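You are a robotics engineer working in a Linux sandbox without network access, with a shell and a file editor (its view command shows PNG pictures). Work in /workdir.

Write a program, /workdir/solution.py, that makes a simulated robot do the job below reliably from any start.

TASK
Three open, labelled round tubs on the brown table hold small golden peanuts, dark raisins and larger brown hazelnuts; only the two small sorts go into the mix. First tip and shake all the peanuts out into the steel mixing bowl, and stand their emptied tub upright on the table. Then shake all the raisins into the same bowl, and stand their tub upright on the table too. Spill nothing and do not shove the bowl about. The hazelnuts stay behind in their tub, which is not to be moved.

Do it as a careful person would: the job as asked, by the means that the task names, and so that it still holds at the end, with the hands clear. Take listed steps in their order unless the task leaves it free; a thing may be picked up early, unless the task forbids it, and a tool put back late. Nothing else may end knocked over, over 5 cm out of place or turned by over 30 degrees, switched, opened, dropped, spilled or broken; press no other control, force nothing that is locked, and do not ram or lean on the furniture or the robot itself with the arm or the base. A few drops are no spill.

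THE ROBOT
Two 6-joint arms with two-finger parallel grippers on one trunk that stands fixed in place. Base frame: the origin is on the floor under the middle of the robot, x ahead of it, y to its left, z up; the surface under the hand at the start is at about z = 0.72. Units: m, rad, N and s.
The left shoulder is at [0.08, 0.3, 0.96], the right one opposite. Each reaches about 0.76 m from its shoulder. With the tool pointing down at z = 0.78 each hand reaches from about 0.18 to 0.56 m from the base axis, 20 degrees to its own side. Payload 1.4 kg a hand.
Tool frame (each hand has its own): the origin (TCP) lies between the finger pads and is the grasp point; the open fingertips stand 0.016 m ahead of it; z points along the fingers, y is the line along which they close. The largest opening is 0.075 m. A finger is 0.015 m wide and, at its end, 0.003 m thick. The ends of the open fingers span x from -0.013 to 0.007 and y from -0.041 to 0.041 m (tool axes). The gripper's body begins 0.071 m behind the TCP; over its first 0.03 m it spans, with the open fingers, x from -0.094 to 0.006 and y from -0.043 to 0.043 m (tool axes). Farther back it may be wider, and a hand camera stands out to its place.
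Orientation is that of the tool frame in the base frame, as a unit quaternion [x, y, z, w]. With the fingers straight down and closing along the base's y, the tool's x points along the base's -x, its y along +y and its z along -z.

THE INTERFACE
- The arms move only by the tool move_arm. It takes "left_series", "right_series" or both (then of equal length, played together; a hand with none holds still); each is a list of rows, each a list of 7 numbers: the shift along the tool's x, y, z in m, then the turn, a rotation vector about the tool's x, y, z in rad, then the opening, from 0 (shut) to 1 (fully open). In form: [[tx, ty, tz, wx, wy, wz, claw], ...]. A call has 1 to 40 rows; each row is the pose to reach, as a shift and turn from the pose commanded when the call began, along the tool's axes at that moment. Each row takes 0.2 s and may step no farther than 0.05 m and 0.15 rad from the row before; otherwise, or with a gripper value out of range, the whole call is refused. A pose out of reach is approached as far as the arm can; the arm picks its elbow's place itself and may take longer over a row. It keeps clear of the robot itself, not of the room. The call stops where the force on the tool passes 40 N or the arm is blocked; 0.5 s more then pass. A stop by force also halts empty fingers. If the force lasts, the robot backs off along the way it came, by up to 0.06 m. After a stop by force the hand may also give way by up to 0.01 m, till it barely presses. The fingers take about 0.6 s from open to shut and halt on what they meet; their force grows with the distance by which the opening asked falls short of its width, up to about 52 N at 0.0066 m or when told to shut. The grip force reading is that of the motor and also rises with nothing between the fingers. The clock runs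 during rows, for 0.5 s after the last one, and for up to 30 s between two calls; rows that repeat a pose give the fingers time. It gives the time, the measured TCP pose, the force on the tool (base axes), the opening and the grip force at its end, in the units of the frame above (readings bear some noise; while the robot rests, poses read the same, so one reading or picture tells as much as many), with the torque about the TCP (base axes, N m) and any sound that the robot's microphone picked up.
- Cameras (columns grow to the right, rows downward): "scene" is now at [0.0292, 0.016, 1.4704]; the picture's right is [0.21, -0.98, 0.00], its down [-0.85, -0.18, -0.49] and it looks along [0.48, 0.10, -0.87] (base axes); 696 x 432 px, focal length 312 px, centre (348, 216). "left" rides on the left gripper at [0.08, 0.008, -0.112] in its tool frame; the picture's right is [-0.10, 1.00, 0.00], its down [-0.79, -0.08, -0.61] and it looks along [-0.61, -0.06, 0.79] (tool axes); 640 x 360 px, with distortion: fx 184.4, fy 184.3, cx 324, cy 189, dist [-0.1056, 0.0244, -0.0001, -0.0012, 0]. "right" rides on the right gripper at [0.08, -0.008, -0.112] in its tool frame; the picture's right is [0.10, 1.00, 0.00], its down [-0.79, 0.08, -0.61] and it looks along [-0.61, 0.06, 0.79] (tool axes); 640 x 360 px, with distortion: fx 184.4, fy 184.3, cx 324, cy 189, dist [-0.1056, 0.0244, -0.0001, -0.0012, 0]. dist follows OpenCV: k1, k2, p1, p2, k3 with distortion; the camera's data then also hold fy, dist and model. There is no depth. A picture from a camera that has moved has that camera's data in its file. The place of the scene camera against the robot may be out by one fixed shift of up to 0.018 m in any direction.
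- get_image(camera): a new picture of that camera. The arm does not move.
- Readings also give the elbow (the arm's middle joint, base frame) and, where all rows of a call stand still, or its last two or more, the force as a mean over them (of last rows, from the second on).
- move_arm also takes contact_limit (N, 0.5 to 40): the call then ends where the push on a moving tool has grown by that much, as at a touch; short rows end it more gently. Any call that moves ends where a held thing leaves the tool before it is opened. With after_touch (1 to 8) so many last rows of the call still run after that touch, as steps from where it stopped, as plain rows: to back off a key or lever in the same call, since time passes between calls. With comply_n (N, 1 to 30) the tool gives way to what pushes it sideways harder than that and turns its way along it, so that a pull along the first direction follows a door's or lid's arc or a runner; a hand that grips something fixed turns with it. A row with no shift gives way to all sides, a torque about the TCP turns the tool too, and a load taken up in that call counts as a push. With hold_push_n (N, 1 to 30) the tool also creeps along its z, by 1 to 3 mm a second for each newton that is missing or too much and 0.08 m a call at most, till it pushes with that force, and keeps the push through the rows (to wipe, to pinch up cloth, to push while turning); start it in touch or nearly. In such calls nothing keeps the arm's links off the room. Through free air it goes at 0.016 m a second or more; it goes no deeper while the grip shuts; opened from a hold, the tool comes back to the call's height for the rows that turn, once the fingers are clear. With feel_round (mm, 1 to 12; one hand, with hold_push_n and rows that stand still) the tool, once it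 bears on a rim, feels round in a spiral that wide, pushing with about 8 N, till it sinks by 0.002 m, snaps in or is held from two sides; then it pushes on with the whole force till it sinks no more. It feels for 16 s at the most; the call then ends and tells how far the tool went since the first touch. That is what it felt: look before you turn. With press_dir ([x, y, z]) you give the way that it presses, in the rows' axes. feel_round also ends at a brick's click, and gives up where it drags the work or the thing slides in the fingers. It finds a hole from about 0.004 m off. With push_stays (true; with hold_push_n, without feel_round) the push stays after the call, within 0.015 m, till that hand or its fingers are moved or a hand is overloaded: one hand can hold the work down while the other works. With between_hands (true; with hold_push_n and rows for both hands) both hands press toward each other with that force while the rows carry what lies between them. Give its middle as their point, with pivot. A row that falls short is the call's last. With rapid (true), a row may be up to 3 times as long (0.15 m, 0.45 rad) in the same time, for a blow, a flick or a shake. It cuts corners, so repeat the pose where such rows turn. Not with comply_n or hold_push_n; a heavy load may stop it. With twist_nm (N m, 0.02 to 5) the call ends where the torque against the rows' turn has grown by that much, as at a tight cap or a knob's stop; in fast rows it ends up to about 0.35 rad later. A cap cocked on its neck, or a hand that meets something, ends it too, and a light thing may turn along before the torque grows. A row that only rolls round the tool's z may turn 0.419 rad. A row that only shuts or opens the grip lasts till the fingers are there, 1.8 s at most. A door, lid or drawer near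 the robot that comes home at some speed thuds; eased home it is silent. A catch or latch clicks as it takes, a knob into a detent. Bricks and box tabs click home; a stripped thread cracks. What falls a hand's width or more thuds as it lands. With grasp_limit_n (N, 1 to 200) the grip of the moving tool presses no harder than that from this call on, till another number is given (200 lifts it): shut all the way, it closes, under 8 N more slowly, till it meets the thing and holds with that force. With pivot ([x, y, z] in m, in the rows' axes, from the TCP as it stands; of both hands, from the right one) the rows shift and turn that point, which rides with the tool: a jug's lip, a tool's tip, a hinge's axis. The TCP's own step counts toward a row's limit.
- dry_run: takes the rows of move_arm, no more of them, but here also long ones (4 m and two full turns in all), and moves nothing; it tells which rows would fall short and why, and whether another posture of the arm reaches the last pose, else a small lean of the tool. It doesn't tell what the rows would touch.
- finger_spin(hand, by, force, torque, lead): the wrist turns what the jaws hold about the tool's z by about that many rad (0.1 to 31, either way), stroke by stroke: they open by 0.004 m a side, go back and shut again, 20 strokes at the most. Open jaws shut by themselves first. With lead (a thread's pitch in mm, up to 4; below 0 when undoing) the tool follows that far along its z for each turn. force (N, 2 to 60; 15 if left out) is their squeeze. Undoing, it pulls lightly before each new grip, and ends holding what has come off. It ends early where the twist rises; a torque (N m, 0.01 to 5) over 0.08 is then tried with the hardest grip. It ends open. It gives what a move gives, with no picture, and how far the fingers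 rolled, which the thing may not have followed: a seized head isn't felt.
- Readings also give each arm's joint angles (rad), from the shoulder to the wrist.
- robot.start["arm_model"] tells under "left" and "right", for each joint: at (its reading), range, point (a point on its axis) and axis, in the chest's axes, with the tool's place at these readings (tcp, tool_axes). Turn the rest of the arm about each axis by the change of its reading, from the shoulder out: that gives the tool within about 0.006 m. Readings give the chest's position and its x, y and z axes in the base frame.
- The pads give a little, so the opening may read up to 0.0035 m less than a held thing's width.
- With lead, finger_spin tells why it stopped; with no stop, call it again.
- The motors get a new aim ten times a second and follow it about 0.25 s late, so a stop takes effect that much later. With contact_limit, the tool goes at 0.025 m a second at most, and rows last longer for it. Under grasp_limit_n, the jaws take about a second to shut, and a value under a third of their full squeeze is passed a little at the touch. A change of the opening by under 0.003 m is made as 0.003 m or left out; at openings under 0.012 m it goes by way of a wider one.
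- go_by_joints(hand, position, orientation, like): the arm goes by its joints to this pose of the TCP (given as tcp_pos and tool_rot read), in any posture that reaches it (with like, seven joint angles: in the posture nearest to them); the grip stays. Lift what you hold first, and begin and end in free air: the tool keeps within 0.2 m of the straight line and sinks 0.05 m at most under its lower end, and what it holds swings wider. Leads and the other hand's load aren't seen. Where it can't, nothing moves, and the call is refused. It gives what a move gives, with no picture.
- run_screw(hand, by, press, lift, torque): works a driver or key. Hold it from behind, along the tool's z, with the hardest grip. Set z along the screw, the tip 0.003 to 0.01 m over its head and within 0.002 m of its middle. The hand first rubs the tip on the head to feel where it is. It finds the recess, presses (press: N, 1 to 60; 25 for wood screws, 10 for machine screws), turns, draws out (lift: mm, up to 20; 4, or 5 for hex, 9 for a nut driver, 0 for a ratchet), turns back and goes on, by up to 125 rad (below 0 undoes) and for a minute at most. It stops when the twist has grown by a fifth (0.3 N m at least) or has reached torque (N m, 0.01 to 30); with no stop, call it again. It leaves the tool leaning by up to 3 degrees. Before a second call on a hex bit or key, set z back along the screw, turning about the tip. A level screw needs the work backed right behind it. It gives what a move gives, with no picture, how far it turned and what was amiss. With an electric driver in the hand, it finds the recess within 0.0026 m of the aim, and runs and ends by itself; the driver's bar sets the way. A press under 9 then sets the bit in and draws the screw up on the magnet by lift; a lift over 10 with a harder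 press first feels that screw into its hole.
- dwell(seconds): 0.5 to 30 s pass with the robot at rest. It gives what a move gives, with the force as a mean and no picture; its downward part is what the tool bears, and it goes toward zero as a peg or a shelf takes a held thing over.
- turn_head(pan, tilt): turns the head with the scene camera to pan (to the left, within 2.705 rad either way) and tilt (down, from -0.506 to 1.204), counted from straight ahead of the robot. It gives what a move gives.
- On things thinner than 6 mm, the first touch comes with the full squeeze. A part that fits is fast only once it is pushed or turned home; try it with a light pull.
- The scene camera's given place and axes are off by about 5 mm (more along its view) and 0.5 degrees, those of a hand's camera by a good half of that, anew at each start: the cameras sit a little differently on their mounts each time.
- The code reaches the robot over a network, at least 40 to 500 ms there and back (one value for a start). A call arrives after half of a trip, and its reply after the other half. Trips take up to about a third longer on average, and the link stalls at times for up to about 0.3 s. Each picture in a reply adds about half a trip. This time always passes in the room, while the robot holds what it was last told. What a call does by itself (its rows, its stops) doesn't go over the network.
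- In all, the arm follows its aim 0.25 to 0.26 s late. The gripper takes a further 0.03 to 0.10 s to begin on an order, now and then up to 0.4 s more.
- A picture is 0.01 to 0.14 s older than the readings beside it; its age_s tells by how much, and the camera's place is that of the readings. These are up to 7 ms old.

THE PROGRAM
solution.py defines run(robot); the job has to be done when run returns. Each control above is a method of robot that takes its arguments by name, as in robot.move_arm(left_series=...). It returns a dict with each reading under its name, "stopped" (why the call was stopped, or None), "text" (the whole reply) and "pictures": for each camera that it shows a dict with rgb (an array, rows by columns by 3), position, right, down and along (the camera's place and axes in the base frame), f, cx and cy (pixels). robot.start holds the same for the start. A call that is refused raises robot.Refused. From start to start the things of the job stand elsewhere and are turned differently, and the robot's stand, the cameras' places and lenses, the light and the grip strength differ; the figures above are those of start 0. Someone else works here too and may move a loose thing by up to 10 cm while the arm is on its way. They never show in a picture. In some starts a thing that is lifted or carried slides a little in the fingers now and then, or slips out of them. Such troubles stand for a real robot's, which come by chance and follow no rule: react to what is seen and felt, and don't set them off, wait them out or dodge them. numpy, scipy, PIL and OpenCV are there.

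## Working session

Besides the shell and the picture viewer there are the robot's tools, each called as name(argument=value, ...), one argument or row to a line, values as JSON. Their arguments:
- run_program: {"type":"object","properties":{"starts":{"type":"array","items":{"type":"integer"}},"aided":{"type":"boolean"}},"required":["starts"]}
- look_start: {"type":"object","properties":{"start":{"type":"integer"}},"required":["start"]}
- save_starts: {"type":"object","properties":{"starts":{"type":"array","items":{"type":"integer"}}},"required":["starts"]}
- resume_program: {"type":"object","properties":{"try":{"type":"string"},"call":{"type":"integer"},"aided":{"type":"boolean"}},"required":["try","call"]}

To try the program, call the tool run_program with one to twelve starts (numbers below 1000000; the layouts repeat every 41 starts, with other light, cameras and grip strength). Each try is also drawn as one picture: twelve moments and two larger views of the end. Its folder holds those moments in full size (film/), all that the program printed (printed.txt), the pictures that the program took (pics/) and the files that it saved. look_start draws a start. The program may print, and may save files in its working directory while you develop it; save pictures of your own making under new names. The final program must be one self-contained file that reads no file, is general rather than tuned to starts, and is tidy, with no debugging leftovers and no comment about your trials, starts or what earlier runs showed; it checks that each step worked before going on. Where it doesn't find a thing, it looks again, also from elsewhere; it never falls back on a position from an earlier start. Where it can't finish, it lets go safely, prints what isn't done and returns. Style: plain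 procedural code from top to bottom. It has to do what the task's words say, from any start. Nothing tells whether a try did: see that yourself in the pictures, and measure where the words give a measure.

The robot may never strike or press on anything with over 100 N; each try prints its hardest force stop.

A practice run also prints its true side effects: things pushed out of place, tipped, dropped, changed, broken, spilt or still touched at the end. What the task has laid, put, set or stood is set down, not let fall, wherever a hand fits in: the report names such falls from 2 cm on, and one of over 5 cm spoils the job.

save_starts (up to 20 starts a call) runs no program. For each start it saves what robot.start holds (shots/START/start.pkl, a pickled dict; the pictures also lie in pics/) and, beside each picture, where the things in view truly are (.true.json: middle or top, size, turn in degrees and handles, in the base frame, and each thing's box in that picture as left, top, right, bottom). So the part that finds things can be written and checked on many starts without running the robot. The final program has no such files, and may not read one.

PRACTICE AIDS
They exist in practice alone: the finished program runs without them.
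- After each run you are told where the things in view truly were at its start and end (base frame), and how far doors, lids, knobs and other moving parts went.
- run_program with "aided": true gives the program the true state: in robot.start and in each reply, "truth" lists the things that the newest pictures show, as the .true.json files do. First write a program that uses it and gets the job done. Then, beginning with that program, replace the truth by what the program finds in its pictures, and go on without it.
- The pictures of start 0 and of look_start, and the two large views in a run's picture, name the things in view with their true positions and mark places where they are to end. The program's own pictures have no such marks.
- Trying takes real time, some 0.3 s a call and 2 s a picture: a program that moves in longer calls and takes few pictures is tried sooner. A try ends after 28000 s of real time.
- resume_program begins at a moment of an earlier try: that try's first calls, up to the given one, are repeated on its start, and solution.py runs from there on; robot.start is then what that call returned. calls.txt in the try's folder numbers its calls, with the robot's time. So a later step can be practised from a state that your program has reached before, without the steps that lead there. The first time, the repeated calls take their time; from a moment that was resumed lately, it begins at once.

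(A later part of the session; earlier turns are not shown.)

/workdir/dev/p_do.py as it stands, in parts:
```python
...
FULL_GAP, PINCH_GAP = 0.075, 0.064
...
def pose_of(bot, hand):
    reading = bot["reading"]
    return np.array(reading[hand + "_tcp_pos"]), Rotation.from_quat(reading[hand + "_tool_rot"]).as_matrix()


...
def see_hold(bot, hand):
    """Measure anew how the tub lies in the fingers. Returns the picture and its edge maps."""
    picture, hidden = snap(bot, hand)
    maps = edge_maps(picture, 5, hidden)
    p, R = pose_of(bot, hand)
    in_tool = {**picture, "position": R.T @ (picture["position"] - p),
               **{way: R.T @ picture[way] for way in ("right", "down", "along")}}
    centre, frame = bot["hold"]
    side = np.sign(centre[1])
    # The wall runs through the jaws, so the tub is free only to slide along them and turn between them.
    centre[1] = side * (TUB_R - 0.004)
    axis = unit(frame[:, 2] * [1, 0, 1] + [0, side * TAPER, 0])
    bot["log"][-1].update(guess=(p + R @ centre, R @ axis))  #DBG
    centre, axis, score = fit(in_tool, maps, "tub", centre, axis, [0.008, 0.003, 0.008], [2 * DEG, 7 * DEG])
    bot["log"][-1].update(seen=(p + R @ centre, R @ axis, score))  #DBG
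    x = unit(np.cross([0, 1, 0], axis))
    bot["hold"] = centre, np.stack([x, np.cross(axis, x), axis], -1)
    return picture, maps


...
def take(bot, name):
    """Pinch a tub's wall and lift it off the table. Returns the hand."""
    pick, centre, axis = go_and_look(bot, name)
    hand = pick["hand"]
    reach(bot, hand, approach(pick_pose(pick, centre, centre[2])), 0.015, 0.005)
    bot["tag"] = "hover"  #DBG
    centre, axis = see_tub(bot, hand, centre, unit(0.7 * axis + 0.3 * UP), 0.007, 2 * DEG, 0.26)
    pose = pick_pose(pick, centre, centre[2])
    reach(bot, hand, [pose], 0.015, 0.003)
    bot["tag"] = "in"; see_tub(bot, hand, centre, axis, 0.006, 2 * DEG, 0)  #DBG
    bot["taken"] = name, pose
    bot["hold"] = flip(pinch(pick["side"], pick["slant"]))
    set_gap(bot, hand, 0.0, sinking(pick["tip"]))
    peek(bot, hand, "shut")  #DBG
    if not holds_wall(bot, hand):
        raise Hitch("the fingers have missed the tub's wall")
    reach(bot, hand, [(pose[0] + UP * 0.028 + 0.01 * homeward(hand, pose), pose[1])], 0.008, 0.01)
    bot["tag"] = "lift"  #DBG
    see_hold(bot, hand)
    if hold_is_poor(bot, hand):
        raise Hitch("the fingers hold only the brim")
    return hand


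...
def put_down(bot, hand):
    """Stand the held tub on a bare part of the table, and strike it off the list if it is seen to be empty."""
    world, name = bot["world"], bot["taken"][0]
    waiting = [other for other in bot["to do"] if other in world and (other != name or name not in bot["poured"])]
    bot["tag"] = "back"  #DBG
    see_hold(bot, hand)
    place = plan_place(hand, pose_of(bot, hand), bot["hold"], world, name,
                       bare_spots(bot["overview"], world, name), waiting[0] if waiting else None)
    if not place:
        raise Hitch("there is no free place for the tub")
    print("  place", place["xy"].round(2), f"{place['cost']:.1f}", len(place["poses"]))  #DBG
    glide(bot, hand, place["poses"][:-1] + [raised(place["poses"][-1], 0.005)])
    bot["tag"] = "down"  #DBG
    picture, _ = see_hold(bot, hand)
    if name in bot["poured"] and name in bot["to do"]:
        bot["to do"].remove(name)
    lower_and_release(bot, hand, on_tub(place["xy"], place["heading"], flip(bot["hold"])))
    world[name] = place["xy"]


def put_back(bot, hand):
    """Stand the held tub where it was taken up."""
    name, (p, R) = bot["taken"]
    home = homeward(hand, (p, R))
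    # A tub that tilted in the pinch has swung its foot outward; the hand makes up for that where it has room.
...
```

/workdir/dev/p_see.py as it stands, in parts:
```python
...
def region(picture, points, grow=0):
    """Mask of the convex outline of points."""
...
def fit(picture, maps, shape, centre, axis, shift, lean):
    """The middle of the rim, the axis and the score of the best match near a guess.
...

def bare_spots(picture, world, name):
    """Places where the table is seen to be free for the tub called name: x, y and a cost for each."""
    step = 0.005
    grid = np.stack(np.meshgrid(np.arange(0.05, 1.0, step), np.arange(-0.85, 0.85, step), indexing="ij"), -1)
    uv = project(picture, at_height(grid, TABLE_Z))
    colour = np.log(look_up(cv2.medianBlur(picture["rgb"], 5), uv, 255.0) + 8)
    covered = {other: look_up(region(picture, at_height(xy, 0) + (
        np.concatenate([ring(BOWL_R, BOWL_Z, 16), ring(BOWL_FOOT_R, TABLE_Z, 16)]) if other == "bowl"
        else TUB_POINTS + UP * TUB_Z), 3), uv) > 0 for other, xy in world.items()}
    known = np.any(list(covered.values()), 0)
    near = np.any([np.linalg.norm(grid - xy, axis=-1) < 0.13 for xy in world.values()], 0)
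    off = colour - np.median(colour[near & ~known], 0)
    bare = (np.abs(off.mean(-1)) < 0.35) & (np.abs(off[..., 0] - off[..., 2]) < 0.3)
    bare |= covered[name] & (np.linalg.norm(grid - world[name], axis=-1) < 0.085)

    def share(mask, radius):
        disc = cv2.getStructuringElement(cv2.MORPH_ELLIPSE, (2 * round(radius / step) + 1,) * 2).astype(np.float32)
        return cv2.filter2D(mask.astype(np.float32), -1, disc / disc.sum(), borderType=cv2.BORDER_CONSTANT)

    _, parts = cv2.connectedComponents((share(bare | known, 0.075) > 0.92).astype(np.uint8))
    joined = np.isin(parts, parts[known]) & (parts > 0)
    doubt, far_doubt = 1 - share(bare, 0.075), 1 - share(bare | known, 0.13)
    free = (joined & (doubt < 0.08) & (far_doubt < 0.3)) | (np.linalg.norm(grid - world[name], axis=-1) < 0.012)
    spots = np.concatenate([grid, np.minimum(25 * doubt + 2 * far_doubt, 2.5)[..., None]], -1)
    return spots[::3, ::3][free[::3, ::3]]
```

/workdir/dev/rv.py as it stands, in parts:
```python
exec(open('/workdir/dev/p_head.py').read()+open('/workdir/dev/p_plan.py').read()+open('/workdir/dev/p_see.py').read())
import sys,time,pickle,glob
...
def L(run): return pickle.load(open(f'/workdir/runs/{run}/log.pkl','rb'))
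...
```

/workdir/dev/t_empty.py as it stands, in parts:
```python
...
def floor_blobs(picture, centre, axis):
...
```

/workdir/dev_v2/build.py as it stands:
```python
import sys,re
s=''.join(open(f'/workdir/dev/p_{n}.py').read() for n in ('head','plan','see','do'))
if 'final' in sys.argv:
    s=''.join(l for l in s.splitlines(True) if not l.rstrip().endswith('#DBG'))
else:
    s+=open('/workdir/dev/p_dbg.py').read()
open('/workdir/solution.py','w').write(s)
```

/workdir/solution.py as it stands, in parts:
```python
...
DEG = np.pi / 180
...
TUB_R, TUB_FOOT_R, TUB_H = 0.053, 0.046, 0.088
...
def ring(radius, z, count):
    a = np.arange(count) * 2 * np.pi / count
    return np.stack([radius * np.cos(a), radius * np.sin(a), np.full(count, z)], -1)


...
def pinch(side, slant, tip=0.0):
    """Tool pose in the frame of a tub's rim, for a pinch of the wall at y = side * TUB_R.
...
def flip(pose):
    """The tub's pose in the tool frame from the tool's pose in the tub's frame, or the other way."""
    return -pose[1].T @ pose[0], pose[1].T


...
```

View /workdir/dev/m0.png

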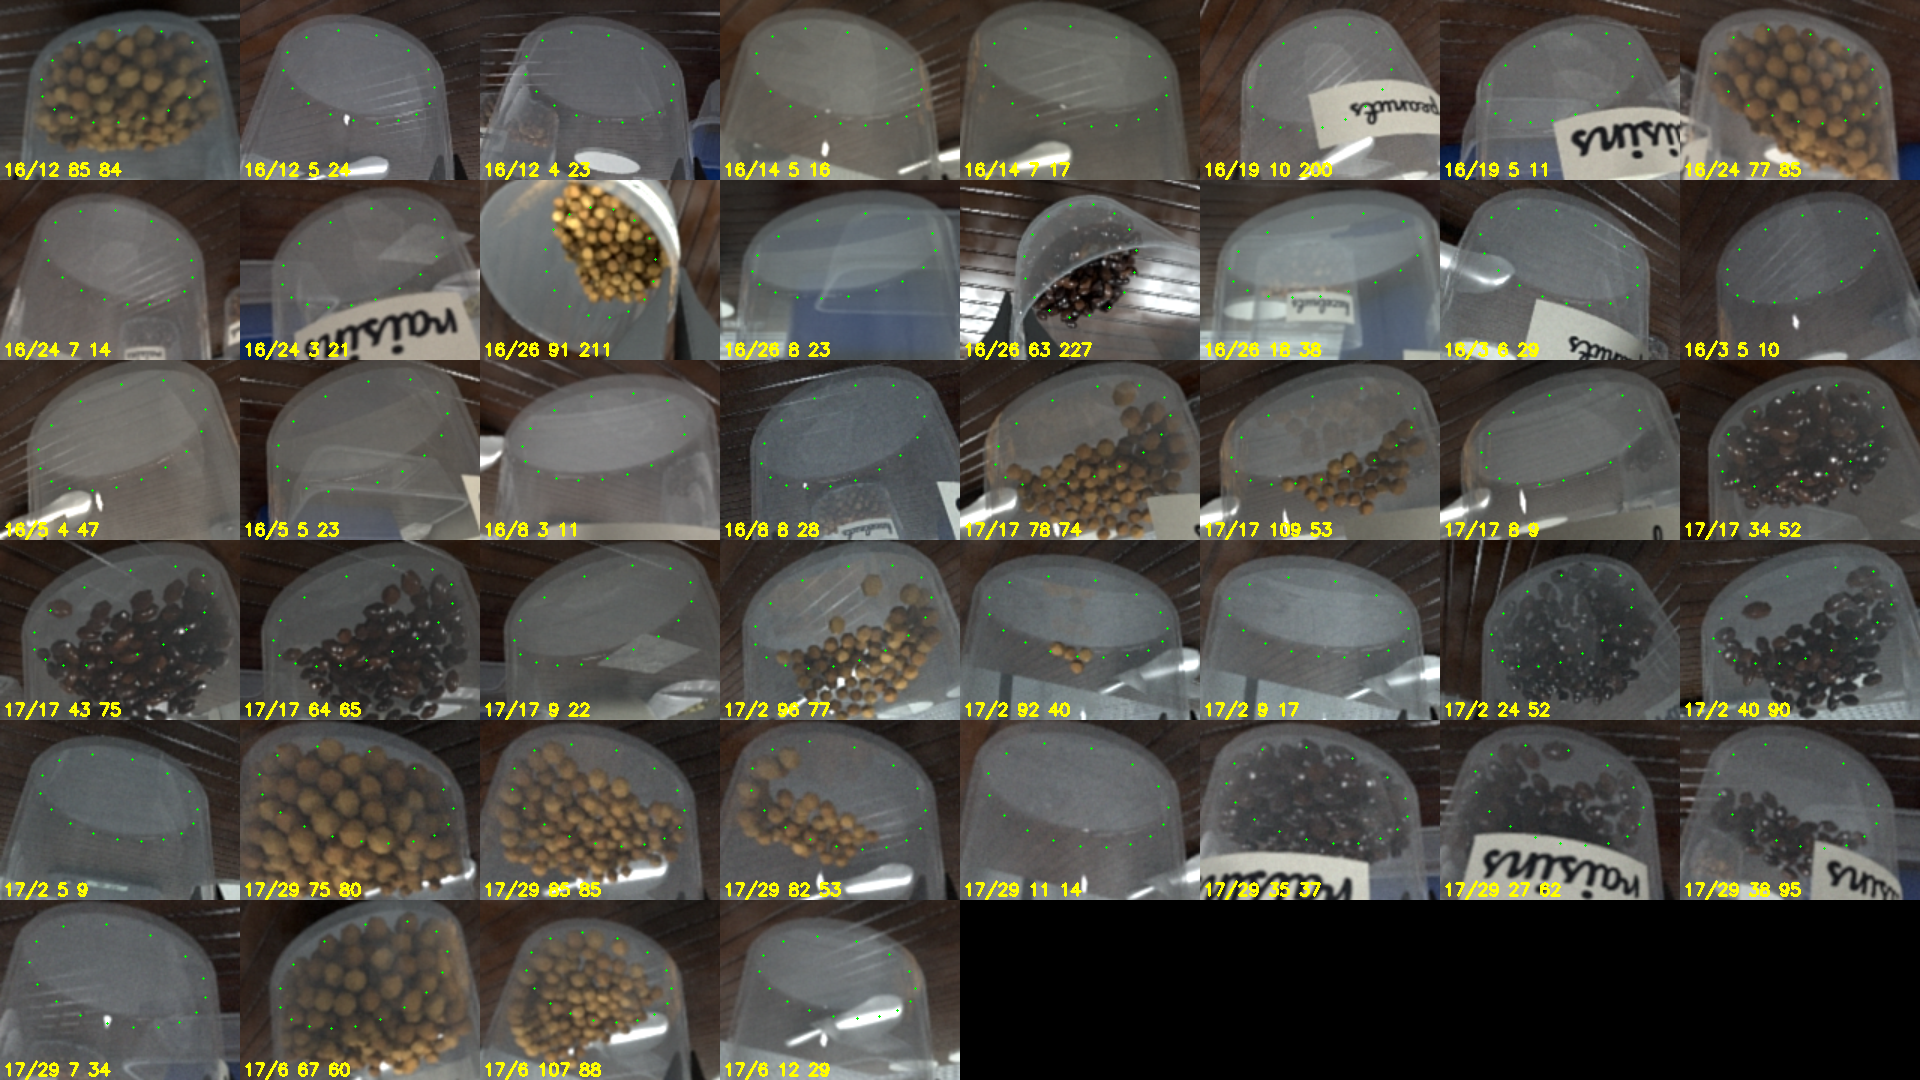

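```bash
cd /workdir && python3 - <<'EOF'
import sys
sys.argv=['x','none']
src=open('/workdir/dev/t_empty.py').read().split("ims=[]")[0]
exec(src)
res=[]
for run in sorted(glob.glob('/workdir/runs/01[67]_*')):
  run=run.split('/')[-1]
  for e in L(run):
    if e['tag']!='down' or 'seen' not in e: continue
    pic=e['picture'];c,a,s=e['seen']
    floor,(col,dark),sg=floor_blobs(pic,c,a)
    m=region(pic,floor)
    res.append((round(col[m].max()*1000),round((col+np.clip(dark,0,1.5*np.maximum(col,0)))[m].max()*1000),round((col+np.clip(dark,0,2*np.maximum(col,0)))[m].max()*1000)))
print(sorted(res))
EOF
```

```text
[(3, 7, 9), (3, 9, 10), (4, 5, 5), (4, 11, 12), (5, 7, 9), (5, 8, 8), (5, 9, 9), (5, 10, 12), (5, 13, 15), (5, 13, 16), (6, 16, 18), (7, 7, 7), (7, 8, 8), (7, 12, 14), (8, 8, 8), (8, 8, 8), (8, 20, 24), (9, 12, 13), (9, 23, 25), (10, 10, 10), (11, 11, 11), (12, 12, 12), (18, 34, 36), (24, 24, 27), (27, 66, 79), (34, 34, 34), (35, 35, 35), (38, 61, 66), (40, 97, 113), (43, 90, 90), (63, 155, 155), (64, 96, 96), (67, 72, 72), (75, 75, 75), (77, 82, 82), (78, 98, 98), (82, 83, 83), (85, 85, 85), (85, 85, 85), (91, 150, 180), (92, 92, 92), (96, 145, 145), (107, 112, 112), (109, 115, 115)]
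```

```bash
cd /workdir && python3 - <<'EOF'
p='dev/p_see.py'; s=open(p).read()
s=s.replace('''def bare_spots(''','''def pieces_left(picture, centre, frame):
    """Whether reddish spots of the size of a peanut or a raisin show on the milky floor of a held tub."""
    floor = centre + ring(0.041, 0.005 - TUB_H, 16) @ frame.T
    r, _, b = np.moveaxis(np.log(cv2.medianBlur(picture["rgb"], 3) + np.float32(14)), -1, 0)
    size = 0.0028 * picture["f"] / np.linalg.norm(floor.mean(0) - picture["position"])
    blueness = cv2.GaussianBlur(b - r, (0, 0), size)
    xx, yy, xy = (cv2.Sobel(blueness, cv2.CV_32F, i, 2 - i, scale=size**2 / 4) for i in (2, 0, 1))
    spots = (xx + yy) / 2 - np.hypot((xx - yy) / 2, xy)
    return spots[region(picture, floor)].max(initial=0) > 0.021


def bare_spots(''')
open(p,'w').write(s)
p='dev/p_do.py'; s=open(p).read()
s=s.replace('''    if name in bot["poured"] and name in bot["to do"]:
        bot["to do"].remove(name)
''','''    if name in bot["poured"] and name in bot["to do"]:
        p, R = pose_of(bot, hand)
        if not pieces_left(picture, p + R @ bot["hold"][0], R @ bot["hold"][1]):
            bot["to do"].remove(name)
        elif bot["poured"].count(name) == 3:
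            print(f"Not done: some {name} seem to stay in their tub")
            bot["to do"].remove(name)
        else:  #DBG
            print("  PIECES LEFT")  #DBG
''')
s=s.replace('''    centre, axis, score = fit(in_tool, maps, "tub", centre, axis, [0.008, 0.003, 0.008], [2 * DEG, 7 * DEG])
''','''    # As long as the jaws stand as they did at the last look, it has hardly moved.
    gap = bot["reading"][hand + "_finger_gap"]
    play = 0.5 if abs(gap - bot["gap seen"]) < 0.0005 else 1.0
    bot["gap seen"] = gap
    centre, axis, score = fit(in_tool, maps, "tub", centre, axis, [0.008 * play, 0.003, 0.008 * play],
                              [2 * DEG, 7 * DEG * play])
'''.replace("play","slack"))
s=s.replace('''    bot["hold"] = flip(pinch(pick["side"], pick["slant"]))
    set_gap''','''    bot["hold"], bot["gap seen"] = flip(pinch(pick["side"], pick["slant"])), FULL_GAP
    set_gap''')
open(p,'w').write(s)
EOF
python3 dev/build.py && python3 -c "import ast;ast.parse(open('/workdir/solution.py').read())"
```

```text
(no output)
```

run_program(
  starts=[1,4,7,9,10,11,13,15,16,18,20,21],
  aided=true,
)

```text
start 1: the program ran to its end; ended at 387 s after 215 calls; force stops 0; side effects: none; picture: runs/020_start1/film.png
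truly, at the start (base frame, m): tub of peanuts middle [0.5, -0.145, 0.764], turned 136.0 degrees; steel mixing bowl middle [0.437, 0.194, 0.77], turned 21.0 degrees; brown table top [0.728, 0.38, 0.72], turned -90.0 degrees; tub of raisins middle [0.67, 0.142, 0.764], turned -173.0 degrees; tub of hazelnuts middle [0.649, 0.32, 0.764], turned -90.0 degrees; flour scoop middle [0.639, -0.2, 0.736], turned -90.0 degrees; clear tub middle [0.769, -0.23, 0.747], turned 0.0 degrees; clear tub middle [0.7, 0.589, 0.747], turned -90.0 degrees
truly, at the end (base frame, m): tub of peanuts middle [0.514, -0.048, 0.764], turned 165.0 degrees; steel mixing bowl middle [0.437, 0.194, 0.77], turned 21.0 degrees; brown table top [0.728, 0.38, 0.72], turned -90.0 degrees; tub of raisins middle [0.543, 0.49, 0.764], turned 146.0 degrees
truly, parts that move: right box latch turns from 0 (shut) to 80 (open) degrees: 0 at the start, 0 to 0 on the way, 0 at the end; kitchen scale tare button slides from 0 (shut) to 2 (open) mm: -0 at the start, -0 to -0 on the way, -0 at the end; storage box handle turns from 0 (shut) to 180 (open) degrees: -0 at the start, -0 to -0 on the way, -0 at the end; left box latch turns from 0 (shut) to 80 (open) degrees: 0 at the start, 0 to 0 on the way, 0 at the end
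peanuts left -1 slant 54 tip 0 heading 288 1.5
  place [ 0.51 -0.05] 2.3 3
  PIECES LEFT
peanuts left -1 slant 54 tip 0 heading 304 1.4
  place [ 0.51 -0.04] 2.2 3
raisins left 1 slant 54 tip 8 heading 44 1.8
  place [0.54 0.49] 0.8 3

start 4: the program ran to its end; ended at 261 s after 164 calls; force stops 0; side effects: none; picture: runs/020_start4/film.png
truly, at the start (base frame, m): tub of peanuts middle [0.621, -0.031, 0.764], turned 173.0 degrees; steel mixing bowl middle [0.408, 0.214, 0.77], turned -114.0 degrees; brown table top [0.728, 0.33, 0.72], turned -90.0 degrees; tub of raisins middle [0.751, 0.134, 0.764], turned -130.0 degrees; tub of hazelnuts middle [0.73, 0.304, 0.764], turned -90.0 degrees; flour scoop middle [0.72, -0.216, 0.736], turned -90.0 degrees; clear tub middle [0.7, 0.539, 0.747], turned -90.0 degrees
truly, at the end (base frame, m): tub of peanuts middle [0.551, 0.007, 0.764], turned -176.0 degrees; steel mixing bowl middle [0.408, 0.214, 0.77], turned -114.0 degrees; brown table top [0.728, 0.33, 0.72], turned -90.0 degrees; tub of raisins middle [0.584, 0.436, 0.764], turned -79.0 degrees
truly, parts that move: kitchen scale tare button slides from 0 (shut) to 2 (open) mm: -0 at the start, -0 to -0 on the way, -0 at the end; right box latch turns from 0 (shut) to 80 (open) degrees: 0 at the start, 0 to 0 on the way, 0 at the end; storage box handle turns from 0 (shut) to 180 (open) degrees: -0 at the start, -0 to -0 on the way, -0 at the end; left box latch turns from 0 (shut) to 80 (open) degrees: 0 at the start, 0 to 0 on the way, 0 at the end
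  error [-0.025  0.012] now [0. 0.] shift [-0.025  0.012]
Starting over: the tub is not where it was seen
peanuts left 1 slant 54 tip 8 heading 4 1.7
  place [0.54 0.01] 4.2 3
raisins left -1 slant 54 tip 30 heading 296 3.4
  place [0.57 0.44] 0.8 3

start 7: the program ran to its end; ended at 222 s after 143 calls; force stops 0; side effects: none; picture: runs/020_start7/film.png
truly, at the start (base frame, m): tub of peanuts middle [0.546, -0.108, 0.764], turned -3.0 degrees; steel mixing bowl middle [0.446, 0.144, 0.77], turned 18.0 degrees; brown table top [0.678, 0.33, 0.72], turned -90.0 degrees; tub of raisins middle [0.686, 0.137, 0.764], turned -165.0 degrees; tub of hazelnuts middle [0.722, 0.27, 0.764], turned -90.0 degrees; flour scoop middle [0.712, -0.25, 0.736], turned -90.0 degrees; clear tub middle [0.651, 0.539, 0.747], turned -90.0 degrees; right box latch middle [0.801, 0.414, 0.835], turned to 0.0 degrees (shut 0.0, open 80.0)
truly, at the end (base frame, m): tub of peanuts middle [0.516, -0.078, 0.764], turned 10.0 degrees; steel mixing bowl middle [0.446, 0.144, 0.77], turned 19.0 degrees; brown table top [0.678, 0.33, 0.72], turned -90.0 degrees; tub of raisins middle [0.55, 0.378, 0.764], turned -99.0 degrees
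truly, parts that move: right box latch turns from 0 (shut) to 80 (open) degrees: 0 at the start, 0 to 0 on the way, 0 at the end; kitchen scale tare button slides from 0 (shut) to 2 (open) mm: -0 at the start, -0 to -0 on the way, -0 at the end; storage box handle turns from 0 (shut) to 180 (open) degrees: -0 at the start, -0 to -0 on the way, -0 at the end; left box latch turns from 0 (shut) to 80 (open) degrees: 0 at the start, 0 to 0 on the way, 0 at the end
peanuts left -1 slant 54 tip 0 heading 304 1.4
  place [ 0.51 -0.07] 2.3 3
raisins left -1 slant 54 tip 8 heading 304 1.8
  place [0.54 0.38] 0.7 3

start 9: the program ran to its end; ended at 225 s after 137 calls; force stops 0; side effects: none; picture: runs/020_start9/film.png
truly, at the start (base frame, m): tub of peanuts middle [0.533, 0.047, 0.764], turned -79.0 degrees; steel mixing bowl middle [0.462, 0.275, 0.77], turned 65.0 degrees; brown table top [0.778, 0.38, 0.72], turned -90.0 degrees; tub of raisins middle [0.71, 0.138, 0.764], turned 114.0 degrees; tub of hazelnuts middle [0.738, 0.32, 0.764], turned -90.0 degrees; flour scoop middle [0.728, -0.2, 0.736], turned -90.0 degrees
truly, at the end (base frame, m): tub of peanuts middle [0.544, -0.08, 0.764], turned -91.0 degrees; steel mixing bowl middle [0.462, 0.275, 0.77], turned 65.0 degrees; brown table top [0.778, 0.38, 0.72], turned -90.0 degrees; tub of raisins middle [0.606, 0.073, 0.764], turned 95.0 degrees
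truly, parts that move: right box latch turns from 0 (shut) to 80 (open) degrees: 0 at the start, 0 to 0 on the way, 0 at the end; kitchen scale tare button slides from 0 (shut) to 2 (open) mm: -0 at the start, -0 to -0 on the way, -0 at the end
peanuts left -1 slant 54 tip 0 heading 316 1.4
  place [ 0.53 -0.08] 2.7 3
raisins left 1 slant 54 tip 16 heading 28 2.1
  STOPPED 150.1 stopped in row 16 (left hand): the held thing left the tool; the comma
  place [0.6  0.07] 0.9 3

start 10: the program ran to its end; ended at 253 s after 148 calls; force stops 0; side effects: none; picture: runs/020_start10/film.png
truly, at the start (base frame, m): tub of peanuts middle [0.441, -0.148, 0.764], turned 108.0 degrees; steel mixing bowl middle [0.36, 0.167, 0.77], turned -163.0 degrees; brown table top [0.678, 0.33, 0.72], turned -90.0 degrees; tub of raisins middle [0.709, 0.075, 0.764], turned -169.0 degrees; tub of hazelnuts middle [0.627, 0.27, 0.764], turned -90.0 degrees; flour scoop middle [0.617, -0.25, 0.736], turned -90.0 degrees; clear tub middle [0.651, 0.539, 0.747], turned -90.0 degrees; clear tub middle [0.747, -0.28, 0.747], turned 0.0 degrees; right box latch middle [0.801, 0.414, 0.835], turned to 0.0 degrees (shut 0.0, open 80.0)
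truly, at the end (base frame, m): tub of peanuts middle [0.524, -0.034, 0.764], turned 127.0 degrees; steel mixing bowl middle [0.36, 0.167, 0.77], turned -163.0 degrees; brown table top [0.678, 0.33, 0.72], turned -90.0 degrees; tub of raisins middle [0.497, 0.586, 0.764], turned -85.0 degrees
truly, parts that move: right box latch turns from 0 (shut) to 80 (open) degrees: 0 at the start, 0 to 0 on the way, 0 at the end; kitchen scale tare button slides from 0 (shut) to 2 (open) mm: -0 at the start, -0 to -0 on the way, -0 at the end; left box latch turns from 0 (shut) to 80 (open) degrees: 0 at the start, 0 to 0 on the way, 0 at the end; storage box handle turns from 0 (shut) to 180 (open) degrees: -0 at the start, -0 to -0 on the way, -0 at the end
  error [-0.01  -0.023] now [0. 0.] shift [-0.01  -0.023]
Starting over: the tub is not where it was seen
peanuts left 1 slant 54 tip 0 heading 336 1.4
  place [ 0.51 -0.04] 3.2 3
raisins left -1 slant 54 tip 24 heading 300 2.6
  place [0.48 0.59] 1.2 3

start 11: the program ran to its end; ended at 261 s after 137 calls; force stops 0; side effects: none; picture: runs/020_start11/film.png
truly, at the start (base frame, m): tub of peanuts middle [0.619, -0.113, 0.764], turned 86.0 degrees; steel mixing bowl middle [0.412, -0.062, 0.77], turned -60.0 degrees; brown table top [0.728, 0.28, 0.72], turned -90.0 degrees; tub of raisins middle [0.699, 0.046, 0.764], turned -43.0 degrees; flour scoop middle [0.661, -0.3, 0.736], turned -90.0 degrees; tub of hazelnuts middle [0.671, 0.22, 0.764], turned -90.0 degrees; clear tub middle [0.7, 0.489, 0.747], turned -90.0 degrees; clear tub middle [0.791, -0.33, 0.747], turned 0.0 degrees
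truly, at the end (base frame, m): tub of peanuts middle [0.508, -0.273, 0.764], turned 131.0 degrees; steel mixing bowl middle [0.412, -0.062, 0.77], turned -60.0 degrees; brown table top [0.728, 0.28, 0.72], turned -90.0 degrees; tub of raisins middle [0.554, 0.105, 0.764], turned -62.0 degrees
truly, parts that move: right box latch turns from 0 (shut) to 80 (open) degrees: 0 at the start, 0 to 0 on the way, 0 at the end; kitchen scale tare button slides from 0 (shut) to 2 (open) mm: -0 at the start, -0 to -0 on the way, -0 at the end
peanuts right -1 slant 54 tip 0 heading 20 1.5
  place [ 0.5  -0.28] 2.9 3
raisins left -1 slant 54 tip 24 heading 300 2.3
  place [0.54 0.11] 0.6 3

start 13: the program ran to its end; ended at 254 s after 148 calls; force stops 0; side effects: none; picture: runs/020_start13/film.png
truly, at the start (base frame, m): tub of peanuts middle [0.619, -0.073, 0.764], turned 144.0 degrees; steel mixing bowl middle [0.424, 0.172, 0.77], turned -74.0 degrees; brown table top [0.728, 0.33, 0.72], turned -90.0 degrees; tub of raisins middle [0.695, 0.101, 0.764], turned 119.0 degrees; tub of hazelnuts middle [0.678, 0.27, 0.764], turned -90.0 degrees; flour scoop middle [0.668, -0.25, 0.736], turned -90.0 degrees; clear tub middle [0.7, 0.539, 0.747], turned -90.0 degrees; clear tub middle [0.798, -0.28, 0.747], turned 0.0 degrees
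truly, at the end (base frame, m): tub of peanuts middle [0.575, 0.417, 0.764], turned 145.0 degrees; steel mixing bowl middle [0.424, 0.172, 0.77], turned -74.0 degrees; brown table top [0.728, 0.33, 0.72], turned -90.0 degrees; tub of raisins middle [0.543, -0.044, 0.764], turned 138.0 degrees
truly, parts that move: right box latch turns from 0 (shut) to 80 (open) degrees: 0 at the start, 0 to 0 on the way, 0 at the end; storage box handle turns from 0 (shut) to 180 (open) degrees: -0 at the start, -0 to -0 on the way, -0 at the end; left box latch turns from 0 (shut) to 80 (open) degrees: 0 at the start, 0 to 0 on the way, 0 at the end; kitchen scale tare button slides from 0 (shut) to 2 (open) mm: -0 at the start, -0 to -0 on the way, -0 at the end
peanuts left 1 slant 54 tip 16 heading 8 1.9
  place [0.56 0.43] 3.0 3
raisins left -1 slant 54 tip 16 heading 304 1.9
  place [ 0.53 -0.04] 0.9 3

start 15: the program ran to its end; ended at 267 s after 133 calls; force stops 0; side effects: none; picture: runs/020_start15/film.png
truly, at the start (base frame, m): tub of peanuts middle [0.601, -0.13, 0.764], turned -90.0 degrees; steel mixing bowl middle [0.41, -0.034, 0.77], turned -10.0 degrees; brown table top [0.728, 0.28, 0.72], turned -90.0 degrees; tub of raisins middle [0.629, 0.004, 0.764], turned -77.0 degrees; flour scoop middle [0.674, -0.3, 0.736], turned -90.0 degrees; tub of hazelnuts middle [0.684, 0.22, 0.764], turned -90.0 degrees; clear tub middle [0.7, 0.489, 0.747], turned -90.0 degrees; clear tub middle [0.804, -0.33, 0.747], turned 0.0 degrees
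truly, at the end (base frame, m): tub of peanuts middle [0.53, -0.235, 0.764], turned -55.0 degrees; steel mixing bowl middle [0.41, -0.034, 0.77], turned -10.0 degrees; brown table top [0.728, 0.28, 0.72], turned -90.0 degrees; tub of raisins middle [0.538, 0.316, 0.764], turned -117.0 degrees
truly, parts that move: right box latch turns from 0 (shut) to 80 (open) degrees: 0 at the start, 0 to 0 on the way, 0 at the end; storage box handle turns from 0 (shut) to 180 (open) degrees: -0 at the start, -0 to -0 on the way, -0 at the end; left box latch turns from 0 (shut) to 80 (open) degrees: 0 at the start, 0 to 0 on the way, 0 at the end
peanuts right -1 slant 54 tip 0 heading 4 1.5
  place [ 0.53 -0.23] 2.4 3
raisins left 1 slant 54 tip 8 heading 344 1.8
  place [0.53 0.32] 0.9 3

start 16: the program ran to its end; ended at 220 s after 144 calls; force stops 0; side effects: none; picture: runs/020_start16/film.png
truly, at the start (base frame, m): tub of peanuts middle [0.213, -0.441, 0.764], turned -20.0 degrees; steel mixing bowl middle [0.287, -0.212, 0.77], turned -55.0 degrees; brown table top [0.712, -0.246, 0.72], turned -135.0 degrees; tub of raisins middle [0.542, -0.395, 0.764], turned 78.0 degrees; flour scoop middle [0.255, -0.608, 0.736], turned -135.0 degrees; tub of hazelnuts middle [0.629, -0.247, 0.764], turned -135.0 degrees; clear tub middle [0.325, -0.721, 0.747], turned -45.0 degrees
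truly, at the end (base frame, m): tub of peanuts middle [0.372, -0.444, 0.764], turned -9.0 degrees; steel mixing bowl middle [0.287, -0.212, 0.77], turned -54.0 degrees; brown table top [0.712, -0.246, 0.72], turned -135.0 degrees; tub of raisins middle [0.55, -0.404, 0.764], turned 79.0 degrees; flour scoop middle [0.255, -0.608, 0.736], turned -135.0 degrees; clear tub middle [0.325, -0.721, 0.747], turned -45.0 degrees
truly, parts that move: kitchen scale tare button slides from 0 (shut) to 2 (open) mm: -0 at the start, -0 to -0 on the way, -0 at the end; right box latch turns from 0 (shut) to 80 (open) degrees: 0 at the start, 0 to 0 on the way, 0 at the end; storage box handle turns from 0 (shut) to 180 (open) degrees: -0 at the start, -0 to -0 on the way, -0 at the end
peanuts right -1 slant 54 tip 8 heading 28 1.7
  place [ 0.36 -0.44] 2.0 3
raisins right -1 slant 54 tip 0 heading 40 1.4
  place [ 0.54 -0.4 ] 0.4 3

start 18: the program ran to its end; ended at 262 s after 139 calls; force stops 0; side effects: none; picture: runs/020_start18/film.png
truly, at the start (base frame, m): tub of peanuts middle [0.458, -0.13, 0.764], turned 114.0 degrees; steel mixing bowl middle [0.44, 0.085, 0.77], turned -92.0 degrees; brown table top [0.728, 0.28, 0.72], turned -90.0 degrees; tub of raisins middle [0.719, -0.053, 0.764], turned 98.0 degrees; flour scoop middle [0.658, -0.3, 0.736], turned -90.0 degrees; tub of hazelnuts middle [0.668, 0.22, 0.764], turned -90.0 degrees; clear tub middle [0.7, 0.489, 0.747], turned -90.0 degrees; clear tub middle [0.788, -0.33, 0.747], turned 0.0 degrees
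truly, at the end (base frame, m): tub of peanuts middle [0.45, -0.15, 0.764], turned 99.0 degrees; steel mixing bowl middle [0.44, 0.085, 0.77], turned -92.0 degrees; brown table top [0.728, 0.28, 0.72], turned -90.0 degrees; tub of raisins middle [0.64, -0.124, 0.764], turned 143.0 degrees
truly, parts that move: kitchen scale tare button slides from 0 (shut) to 2 (open) mm: -0 at the start, -0 to -0 on the way, -0 at the end
peanuts left -1 slant 54 tip 0 heading 308 1.4
  place [ 0.44 -0.16] 3.5 3
raisins right -1 slant 54 tip 30 heading 332 2.7
  place [ 0.63 -0.13] 0.9 3

start 20: the program ran to its end; ended at 364 s after 214 calls; force stops 0; side effects: none; picture: runs/020_start20/film.png
truly, at the start (base frame, m): tub of peanuts middle [0.441, -0.182, 0.764], turned 151.0 degrees; steel mixing bowl middle [0.402, 0.184, 0.77], turned -120.0 degrees; brown table top [0.678, 0.33, 0.72], turned -90.0 degrees; tub of raisins middle [0.65, 0.11, 0.764], turned -152.0 degrees; tub of hazelnuts middle [0.628, 0.27, 0.764], turned -90.0 degrees; flour scoop middle [0.618, -0.25, 0.736], turned -90.0 degrees; clear tub middle [0.651, 0.539, 0.747], turned -90.0 degrees; clear tub middle [0.748, -0.28, 0.747], turned 0.0 degrees; right box latch middle [0.801, 0.414, 0.835], turned to 0.0 degrees (shut 0.0, open 80.0)
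truly, at the end (base frame, m): tub of peanuts middle [0.509, -0.011, 0.764], turned 173.0 degrees; steel mixing bowl middle [0.402, 0.184, 0.77], turned -120.0 degrees; brown table top [0.678, 0.33, 0.72], turned -90.0 degrees; tub of raisins middle [0.546, 0.483, 0.764], turned -64.0 degrees
truly, parts that move: right box latch turns from 0 (shut) to 80 (open) degrees: 0 at the start, 0 to 0 on the way, 0 at the end; kitchen scale tare button slides from 0 (shut) to 2 (open) mm: -0 at the start, -0 to -0 on the way, -0 at the end; storage box handle turns from 0 (shut) to 180 (open) degrees: -0 at the start, -0 to -0 on the way, -0 at the end; left box latch turns from 0 (shut) to 80 (open) degrees: 0 at the start, 0 to 0 on the way, 0 at the end
peanuts left 1 slant 54 tip 0 heading 336 1.4
Starting over: the fingers have missed the tub's wall
peanuts left -1 slant 54 tip 0 heading 280 1.4
Starting over: the fingers hold only the brim
  place [ 0.54 -0.07] 0.7 1
peanuts left -1 slant 54 tip 0 heading 308 1.4
  place [ 0.5  -0.01] 2.9 3
raisins left -1 slant 54 tip 0 heading 300 1.9
  place [0.53 0.47] 0.8 3

start 21: the program ran to its end; ended at 250 s after 138 calls; force stops 0; side effects: none; picture: runs/020_start21/film.png
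truly, at the start (base frame, m): tub of peanuts middle [0.56, -0.136, 0.764], turned -90.0 degrees; steel mixing bowl middle [0.418, 0.112, 0.77], turned 149.0 degrees; brown table top [0.728, 0.28, 0.72], turned -90.0 degrees; tub of raisins middle [0.685, 0.089, 0.764], turned -86.0 degrees; flour scoop middle [0.687, -0.3, 0.736], turned -90.0 degrees; tub of hazelnuts middle [0.697, 0.22, 0.764], turned -90.0 degrees; clear tub middle [0.7, 0.489, 0.747], turned -90.0 degrees; clear tub middle [0.817, -0.33, 0.747], turned 0.0 degrees
truly, at the end (base frame, m): tub of peanuts middle [0.567, -0.132, 0.764], turned -74.0 degrees; steel mixing bowl middle [0.418, 0.112, 0.77], turned 149.0 degrees; brown table top [0.728, 0.28, 0.72], turned -90.0 degrees; tub of raisins middle [0.551, 0.354, 0.764], turned -47.0 degrees
truly, parts that move: kitchen scale tare button slides from 0 (shut) to 2 (open) mm: -0 at the start, -0 to -0 on the way, -0 at the end; right box latch turns from 0 (shut) to 80 (open) degrees: 0 at the start, 0 to 0 on the way, 0 at the end; storage box handle turns from 0 (shut) to 180 (open) degrees: -0 at the start, -0 to -0 on the way, -0 at the end; left box latch turns from 0 (shut) to 80 (open) degrees: 0 at the start, 0 to 0 on the way, 0 at the end
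peanuts right 1 slant 54 tip 0 heading 44 1.6
  place [ 0.56 -0.13] 2.0 3
raisins left -1 slant 54 tip 16 heading 296 2.0
  STOPPED 159.4 stopped in row 16 (left hand): the held thing left the tool; the comma
  place [0.54 0.35] 0.6 3
```

```bash
cd /workdir && python3 dev/t_empty.py 020 && cp dev/m0.png dev/m1.png && python3 dev/rv.py 020_start20 | head -60 | cut -c1-190 && python3 dev/rv.py 020_start20 look,hover,in,shut,lift hand 5 0.55
```

```text
   1.4 move l dp[-1  0 -6] dR[0 1 0] F[-1  1 -3] gap 0.075 0.1 
   2.8 joints l dp[0 1 0] dR[0 0 0] F[3 1 4] gap 0.075 0.0 
   4.2 move r dp[-1 -1 -6] dR[0 1 0] F[-1  0 -2] gap 0.075 0.1 
   5.6 joints r dp[0 0 0] dR[0 0 0] F[ 1 -2  3] gap 0.075 0.0 
  12.3 joints l dp[-2 -2  3] dR[-1  0 -1] F[-6  8 -4] gap 0.075 0.2 
  13.8 move l dp[-2 -3  8] dR[-1  0  0] F[-1  0  3] gap 0.064 0.0 
       == look s0.55 inhand [-22 -43 114] ax [-0.54 -0.01 -0.84] dguess [-4  6  6] true pea tilt 0 z[0.72, 0.808] err [ 4 -2  6] seen tilt 3 B[0.402 0.184]
  20.6 move l dp[-4  0  3] dR[0 0 0] F[-6  6  1] gap 0.064 0.1 
  21.8 settled l dp[-4  0  3] dR[0 0 0] F[-4  5  1] gap 0.064 0.0 
  22.6 move l dp[-4  1  2] dR[0 0 0] F[-4  3  1] gap 0.064 0.0 
  23.7 settled l dp[ 0  0 -1] dR[0 0 0] F[-4  3  1] gap 0.064 0.0 
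       == hover s0.35 inhand [ 31 -54  28] ax [-0.71 -0.01 -0.7 ] dguess [  1 -10  -2] true pea tilt 0 z[0.72, 0.808] err [  5 -10   3] seen tilt 3 B[0.402 0.184]
  27.2 move l dp[ 3 -1  9] dR[-1  0  0] F[ 2 -2  2] gap 0.064 0.1 
  28.4 settled l dp[ 7 -1  5] dR[-1  0  0] F[ 0 -1  1] gap 0.064 0.1 
  29.2 move l dp[2 0 5] dR[0 0 0] F[ 2 -2  1] gap 0.064 0.1 
  30.3 settled l dp[-1  0 -4] dR[0 0 0] F[ 1 -1  2] gap 0.064 0.0 
  31.1 move l dp[2 1 2] dR[0 0 0] F[-2  2 -3] gap 0.064 0.0 
  32.3 settled l dp[-1  1 -3] dR[0 0 0] F[-1  2  0] gap 0.064 0.1 
  33.1 move l dp[ 0  1 -2] dR[0 0 0] F[-2  4  0] gap 0.064 0.0 
       == in s0.35 inhand [-19 -52 -29] ax [-0.82 -0.   -0.57] dguess [-3 -3  3] true pea tilt 0 z[0.72, 0.808] err [ 4 -9  6] seen tilt 5 B[0.402 0.184]
  82.9 move l dp[ 2 -2  3] dR[-1  0  0] F[-1  1  1] gap 0.035 47.8 
       == shut true pea tilt 2 z[0.719, 0.812] B[0.402 0.184]
  85.8 move l dp[ 1 -1  2] dR[0 0 0] F[0 0 0] gap 0.064 0.0 
  87.9 move l dp[ 3 -2 -4] dR[0 0 0] F[ 2 -4 -1] gap 0.064 0.2 
  89.7 joints l dp[2 3 3] dR[ 0 -1  0] F[3 1 3] gap 0.064 0.0 
  96.8 joints l dp[-1 -1  3] dR[-1  0  0] F[-7  6 -4] gap 0.064 0.0 
  98.5 move l dp[-1 -2  8] dR[-1  0  0] F[-2  1  2] gap 0.064 0.0 
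       == look s0.60 inhand [-22  46 117] ax [-0.52  0.08 -0.85] dguess [-7  2  3] true pea tilt 0 z[0.72, 0.808] err [-2  3  3] seen tilt 2 B[0.402 0.184]
 105.5 move l dp[1 5 2] dR[0 0 0] F[-5  8  0] gap 0.064 0.0 
 106.6 settled l dp[1 5 2] dR[0 0 0] F[-4  4  1] gap 0.064 0.0 
 107.4 move l dp[0 3 4] dR[0 0 0] F[-4  6  0] gap 0.064 0.1 
 108.6 settled l dp[-1 -2  2] dR[0 0 0] F[-3  5  1] gap 0.064 0.0 
       == hover s0.44 inhand [32 34 29] ax [-0.69  0.09 -0.72] dguess [-9 -8  1] true pea tilt 0 z[0.72, 0.808] err [-9 -3  4] seen tilt 1 B[0.402 0.184]
 112.0 move l dp[4 0 9] dR[ 0 -1  0] F[ 1 -1  2] gap 0.064 0.0 
 113.2 settled l dp[ 3 -5  7] dR[ 0 -1  0] F[0 0 2] gap 0.064 0.0 
 113.9 move l dp[3 1 7] dR[ 0 -1  0] F[ 1 -2  1] gap 0.064 0.1 
 115.1 settled l dp[-1  0 -2] dR[ 0 -1  0] F[0 0 2] gap 0.064 0.0 
       == in s0.36 inhand [-13  54 -20] ax [-0.77  0.14 -0.62] dguess [ 4 -2 -2] true pea tilt 0 z[0.72, 0.808] err [-5 -5  1] seen tilt 4 B[0.402 0.184]
 122.8 move l dp[ 3 -3 10] dR[-1 -1  0] F[-2  3  3] gap 0.0099 51.2 
       == shut true pea tilt 7 z[0.719, 0.819] B[0.402 0.184]
 124.3 move l dp[ -3   6 -18] dR[2 1 0] F[ 1 -2 -3] gap 0.0099 51.0 
 125.5 settled l dp[ -7   6 -27] dR[2 1 0] F[ 1 -3 -5] gap 0.0099 50.7 
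 126.7 move l dp[ -4   6 -14] dR[2 1 0] F[ 0  0 -4] gap 0.0053 50.7 
 127.8 settled l dp[-2  1  2] dR[2 2 0] F[ 0  0 -2] gap 0.0053 50.5 
       == lift s0.38 inhand [ 0 51  2] ax [-0.79  0.11 -0.61] dguess [  5 -12 -26] true pea tilt 5 z[0.717, 0.818] err [-6 -3  3] seen tilt 3 B[0.402 0.184]
       == back s0.42 inhand [ 0 51  2] ax [-0.79  0.11 -0.61] dguess [2 0 0] true pea tilt 5 z[0.717, 0.818] err [-5 -3  3] seen tilt 3 B[0.402 0.184]
 140.3 move l dp[-12   7 -26] dR[2 3 0] F[-4  4 -4] gap 0.005 51.4 
       == down s0.39 inhand [ 0 49  7] ax [-0.79  0.08 -0.61] dguess [ 3 -3 -3] true pea tilt 5 z[0.742, 0.843] err [-1 -3  0] seen tilt 4 B[0.402 0.184]
 143.9 move l dp[-7  3 -5] dR[1 2 0] F[0 0 1] gap 0.0052 50.9 
 144.9 move l dp[-8  4 -6] dR[1 2 0] F[-2 -1  1] gap 0.0052 51.3 
       == lower true pea tilt 3 z[0.726, 0.823] B[0.402 0.184]
 146.0 move l dp[-8  3 -7] dR[1 2 0] F[-4  2  1] gap 0.0052 50.6 
       == lower true pea tilt 3 z[0.72, 0.816] B[0.402 0.184]
 147.0 move l dp[-6  2 -2] dR[1 2 0] F[ 1 -1  1] gap 0.0051 50.9 
       == lower true pea tilt 3 z[0.719, 0.814] B[0.402 0.184]
 151.5 move l dp[ 0 -1  3] dR[0 0 0] F[-1  2  0] gap 0.0643 0.1 
       == open true pea tilt 0 z[0.72, 0.808] B[0.402 0.184]
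 154.6 move l dp[ 1 -3 -5] dR[0 0 0] F[ 6 -6  0] gap 0.0643 0.1 
       == left true pea tilt 0 z[0.72, 0.808] B[0.402 0.184]
 155.7 move l dp[ 0  0 -3] dR[0 0 0] F[-2  1 -1] gap 0.0643 0.0 
```

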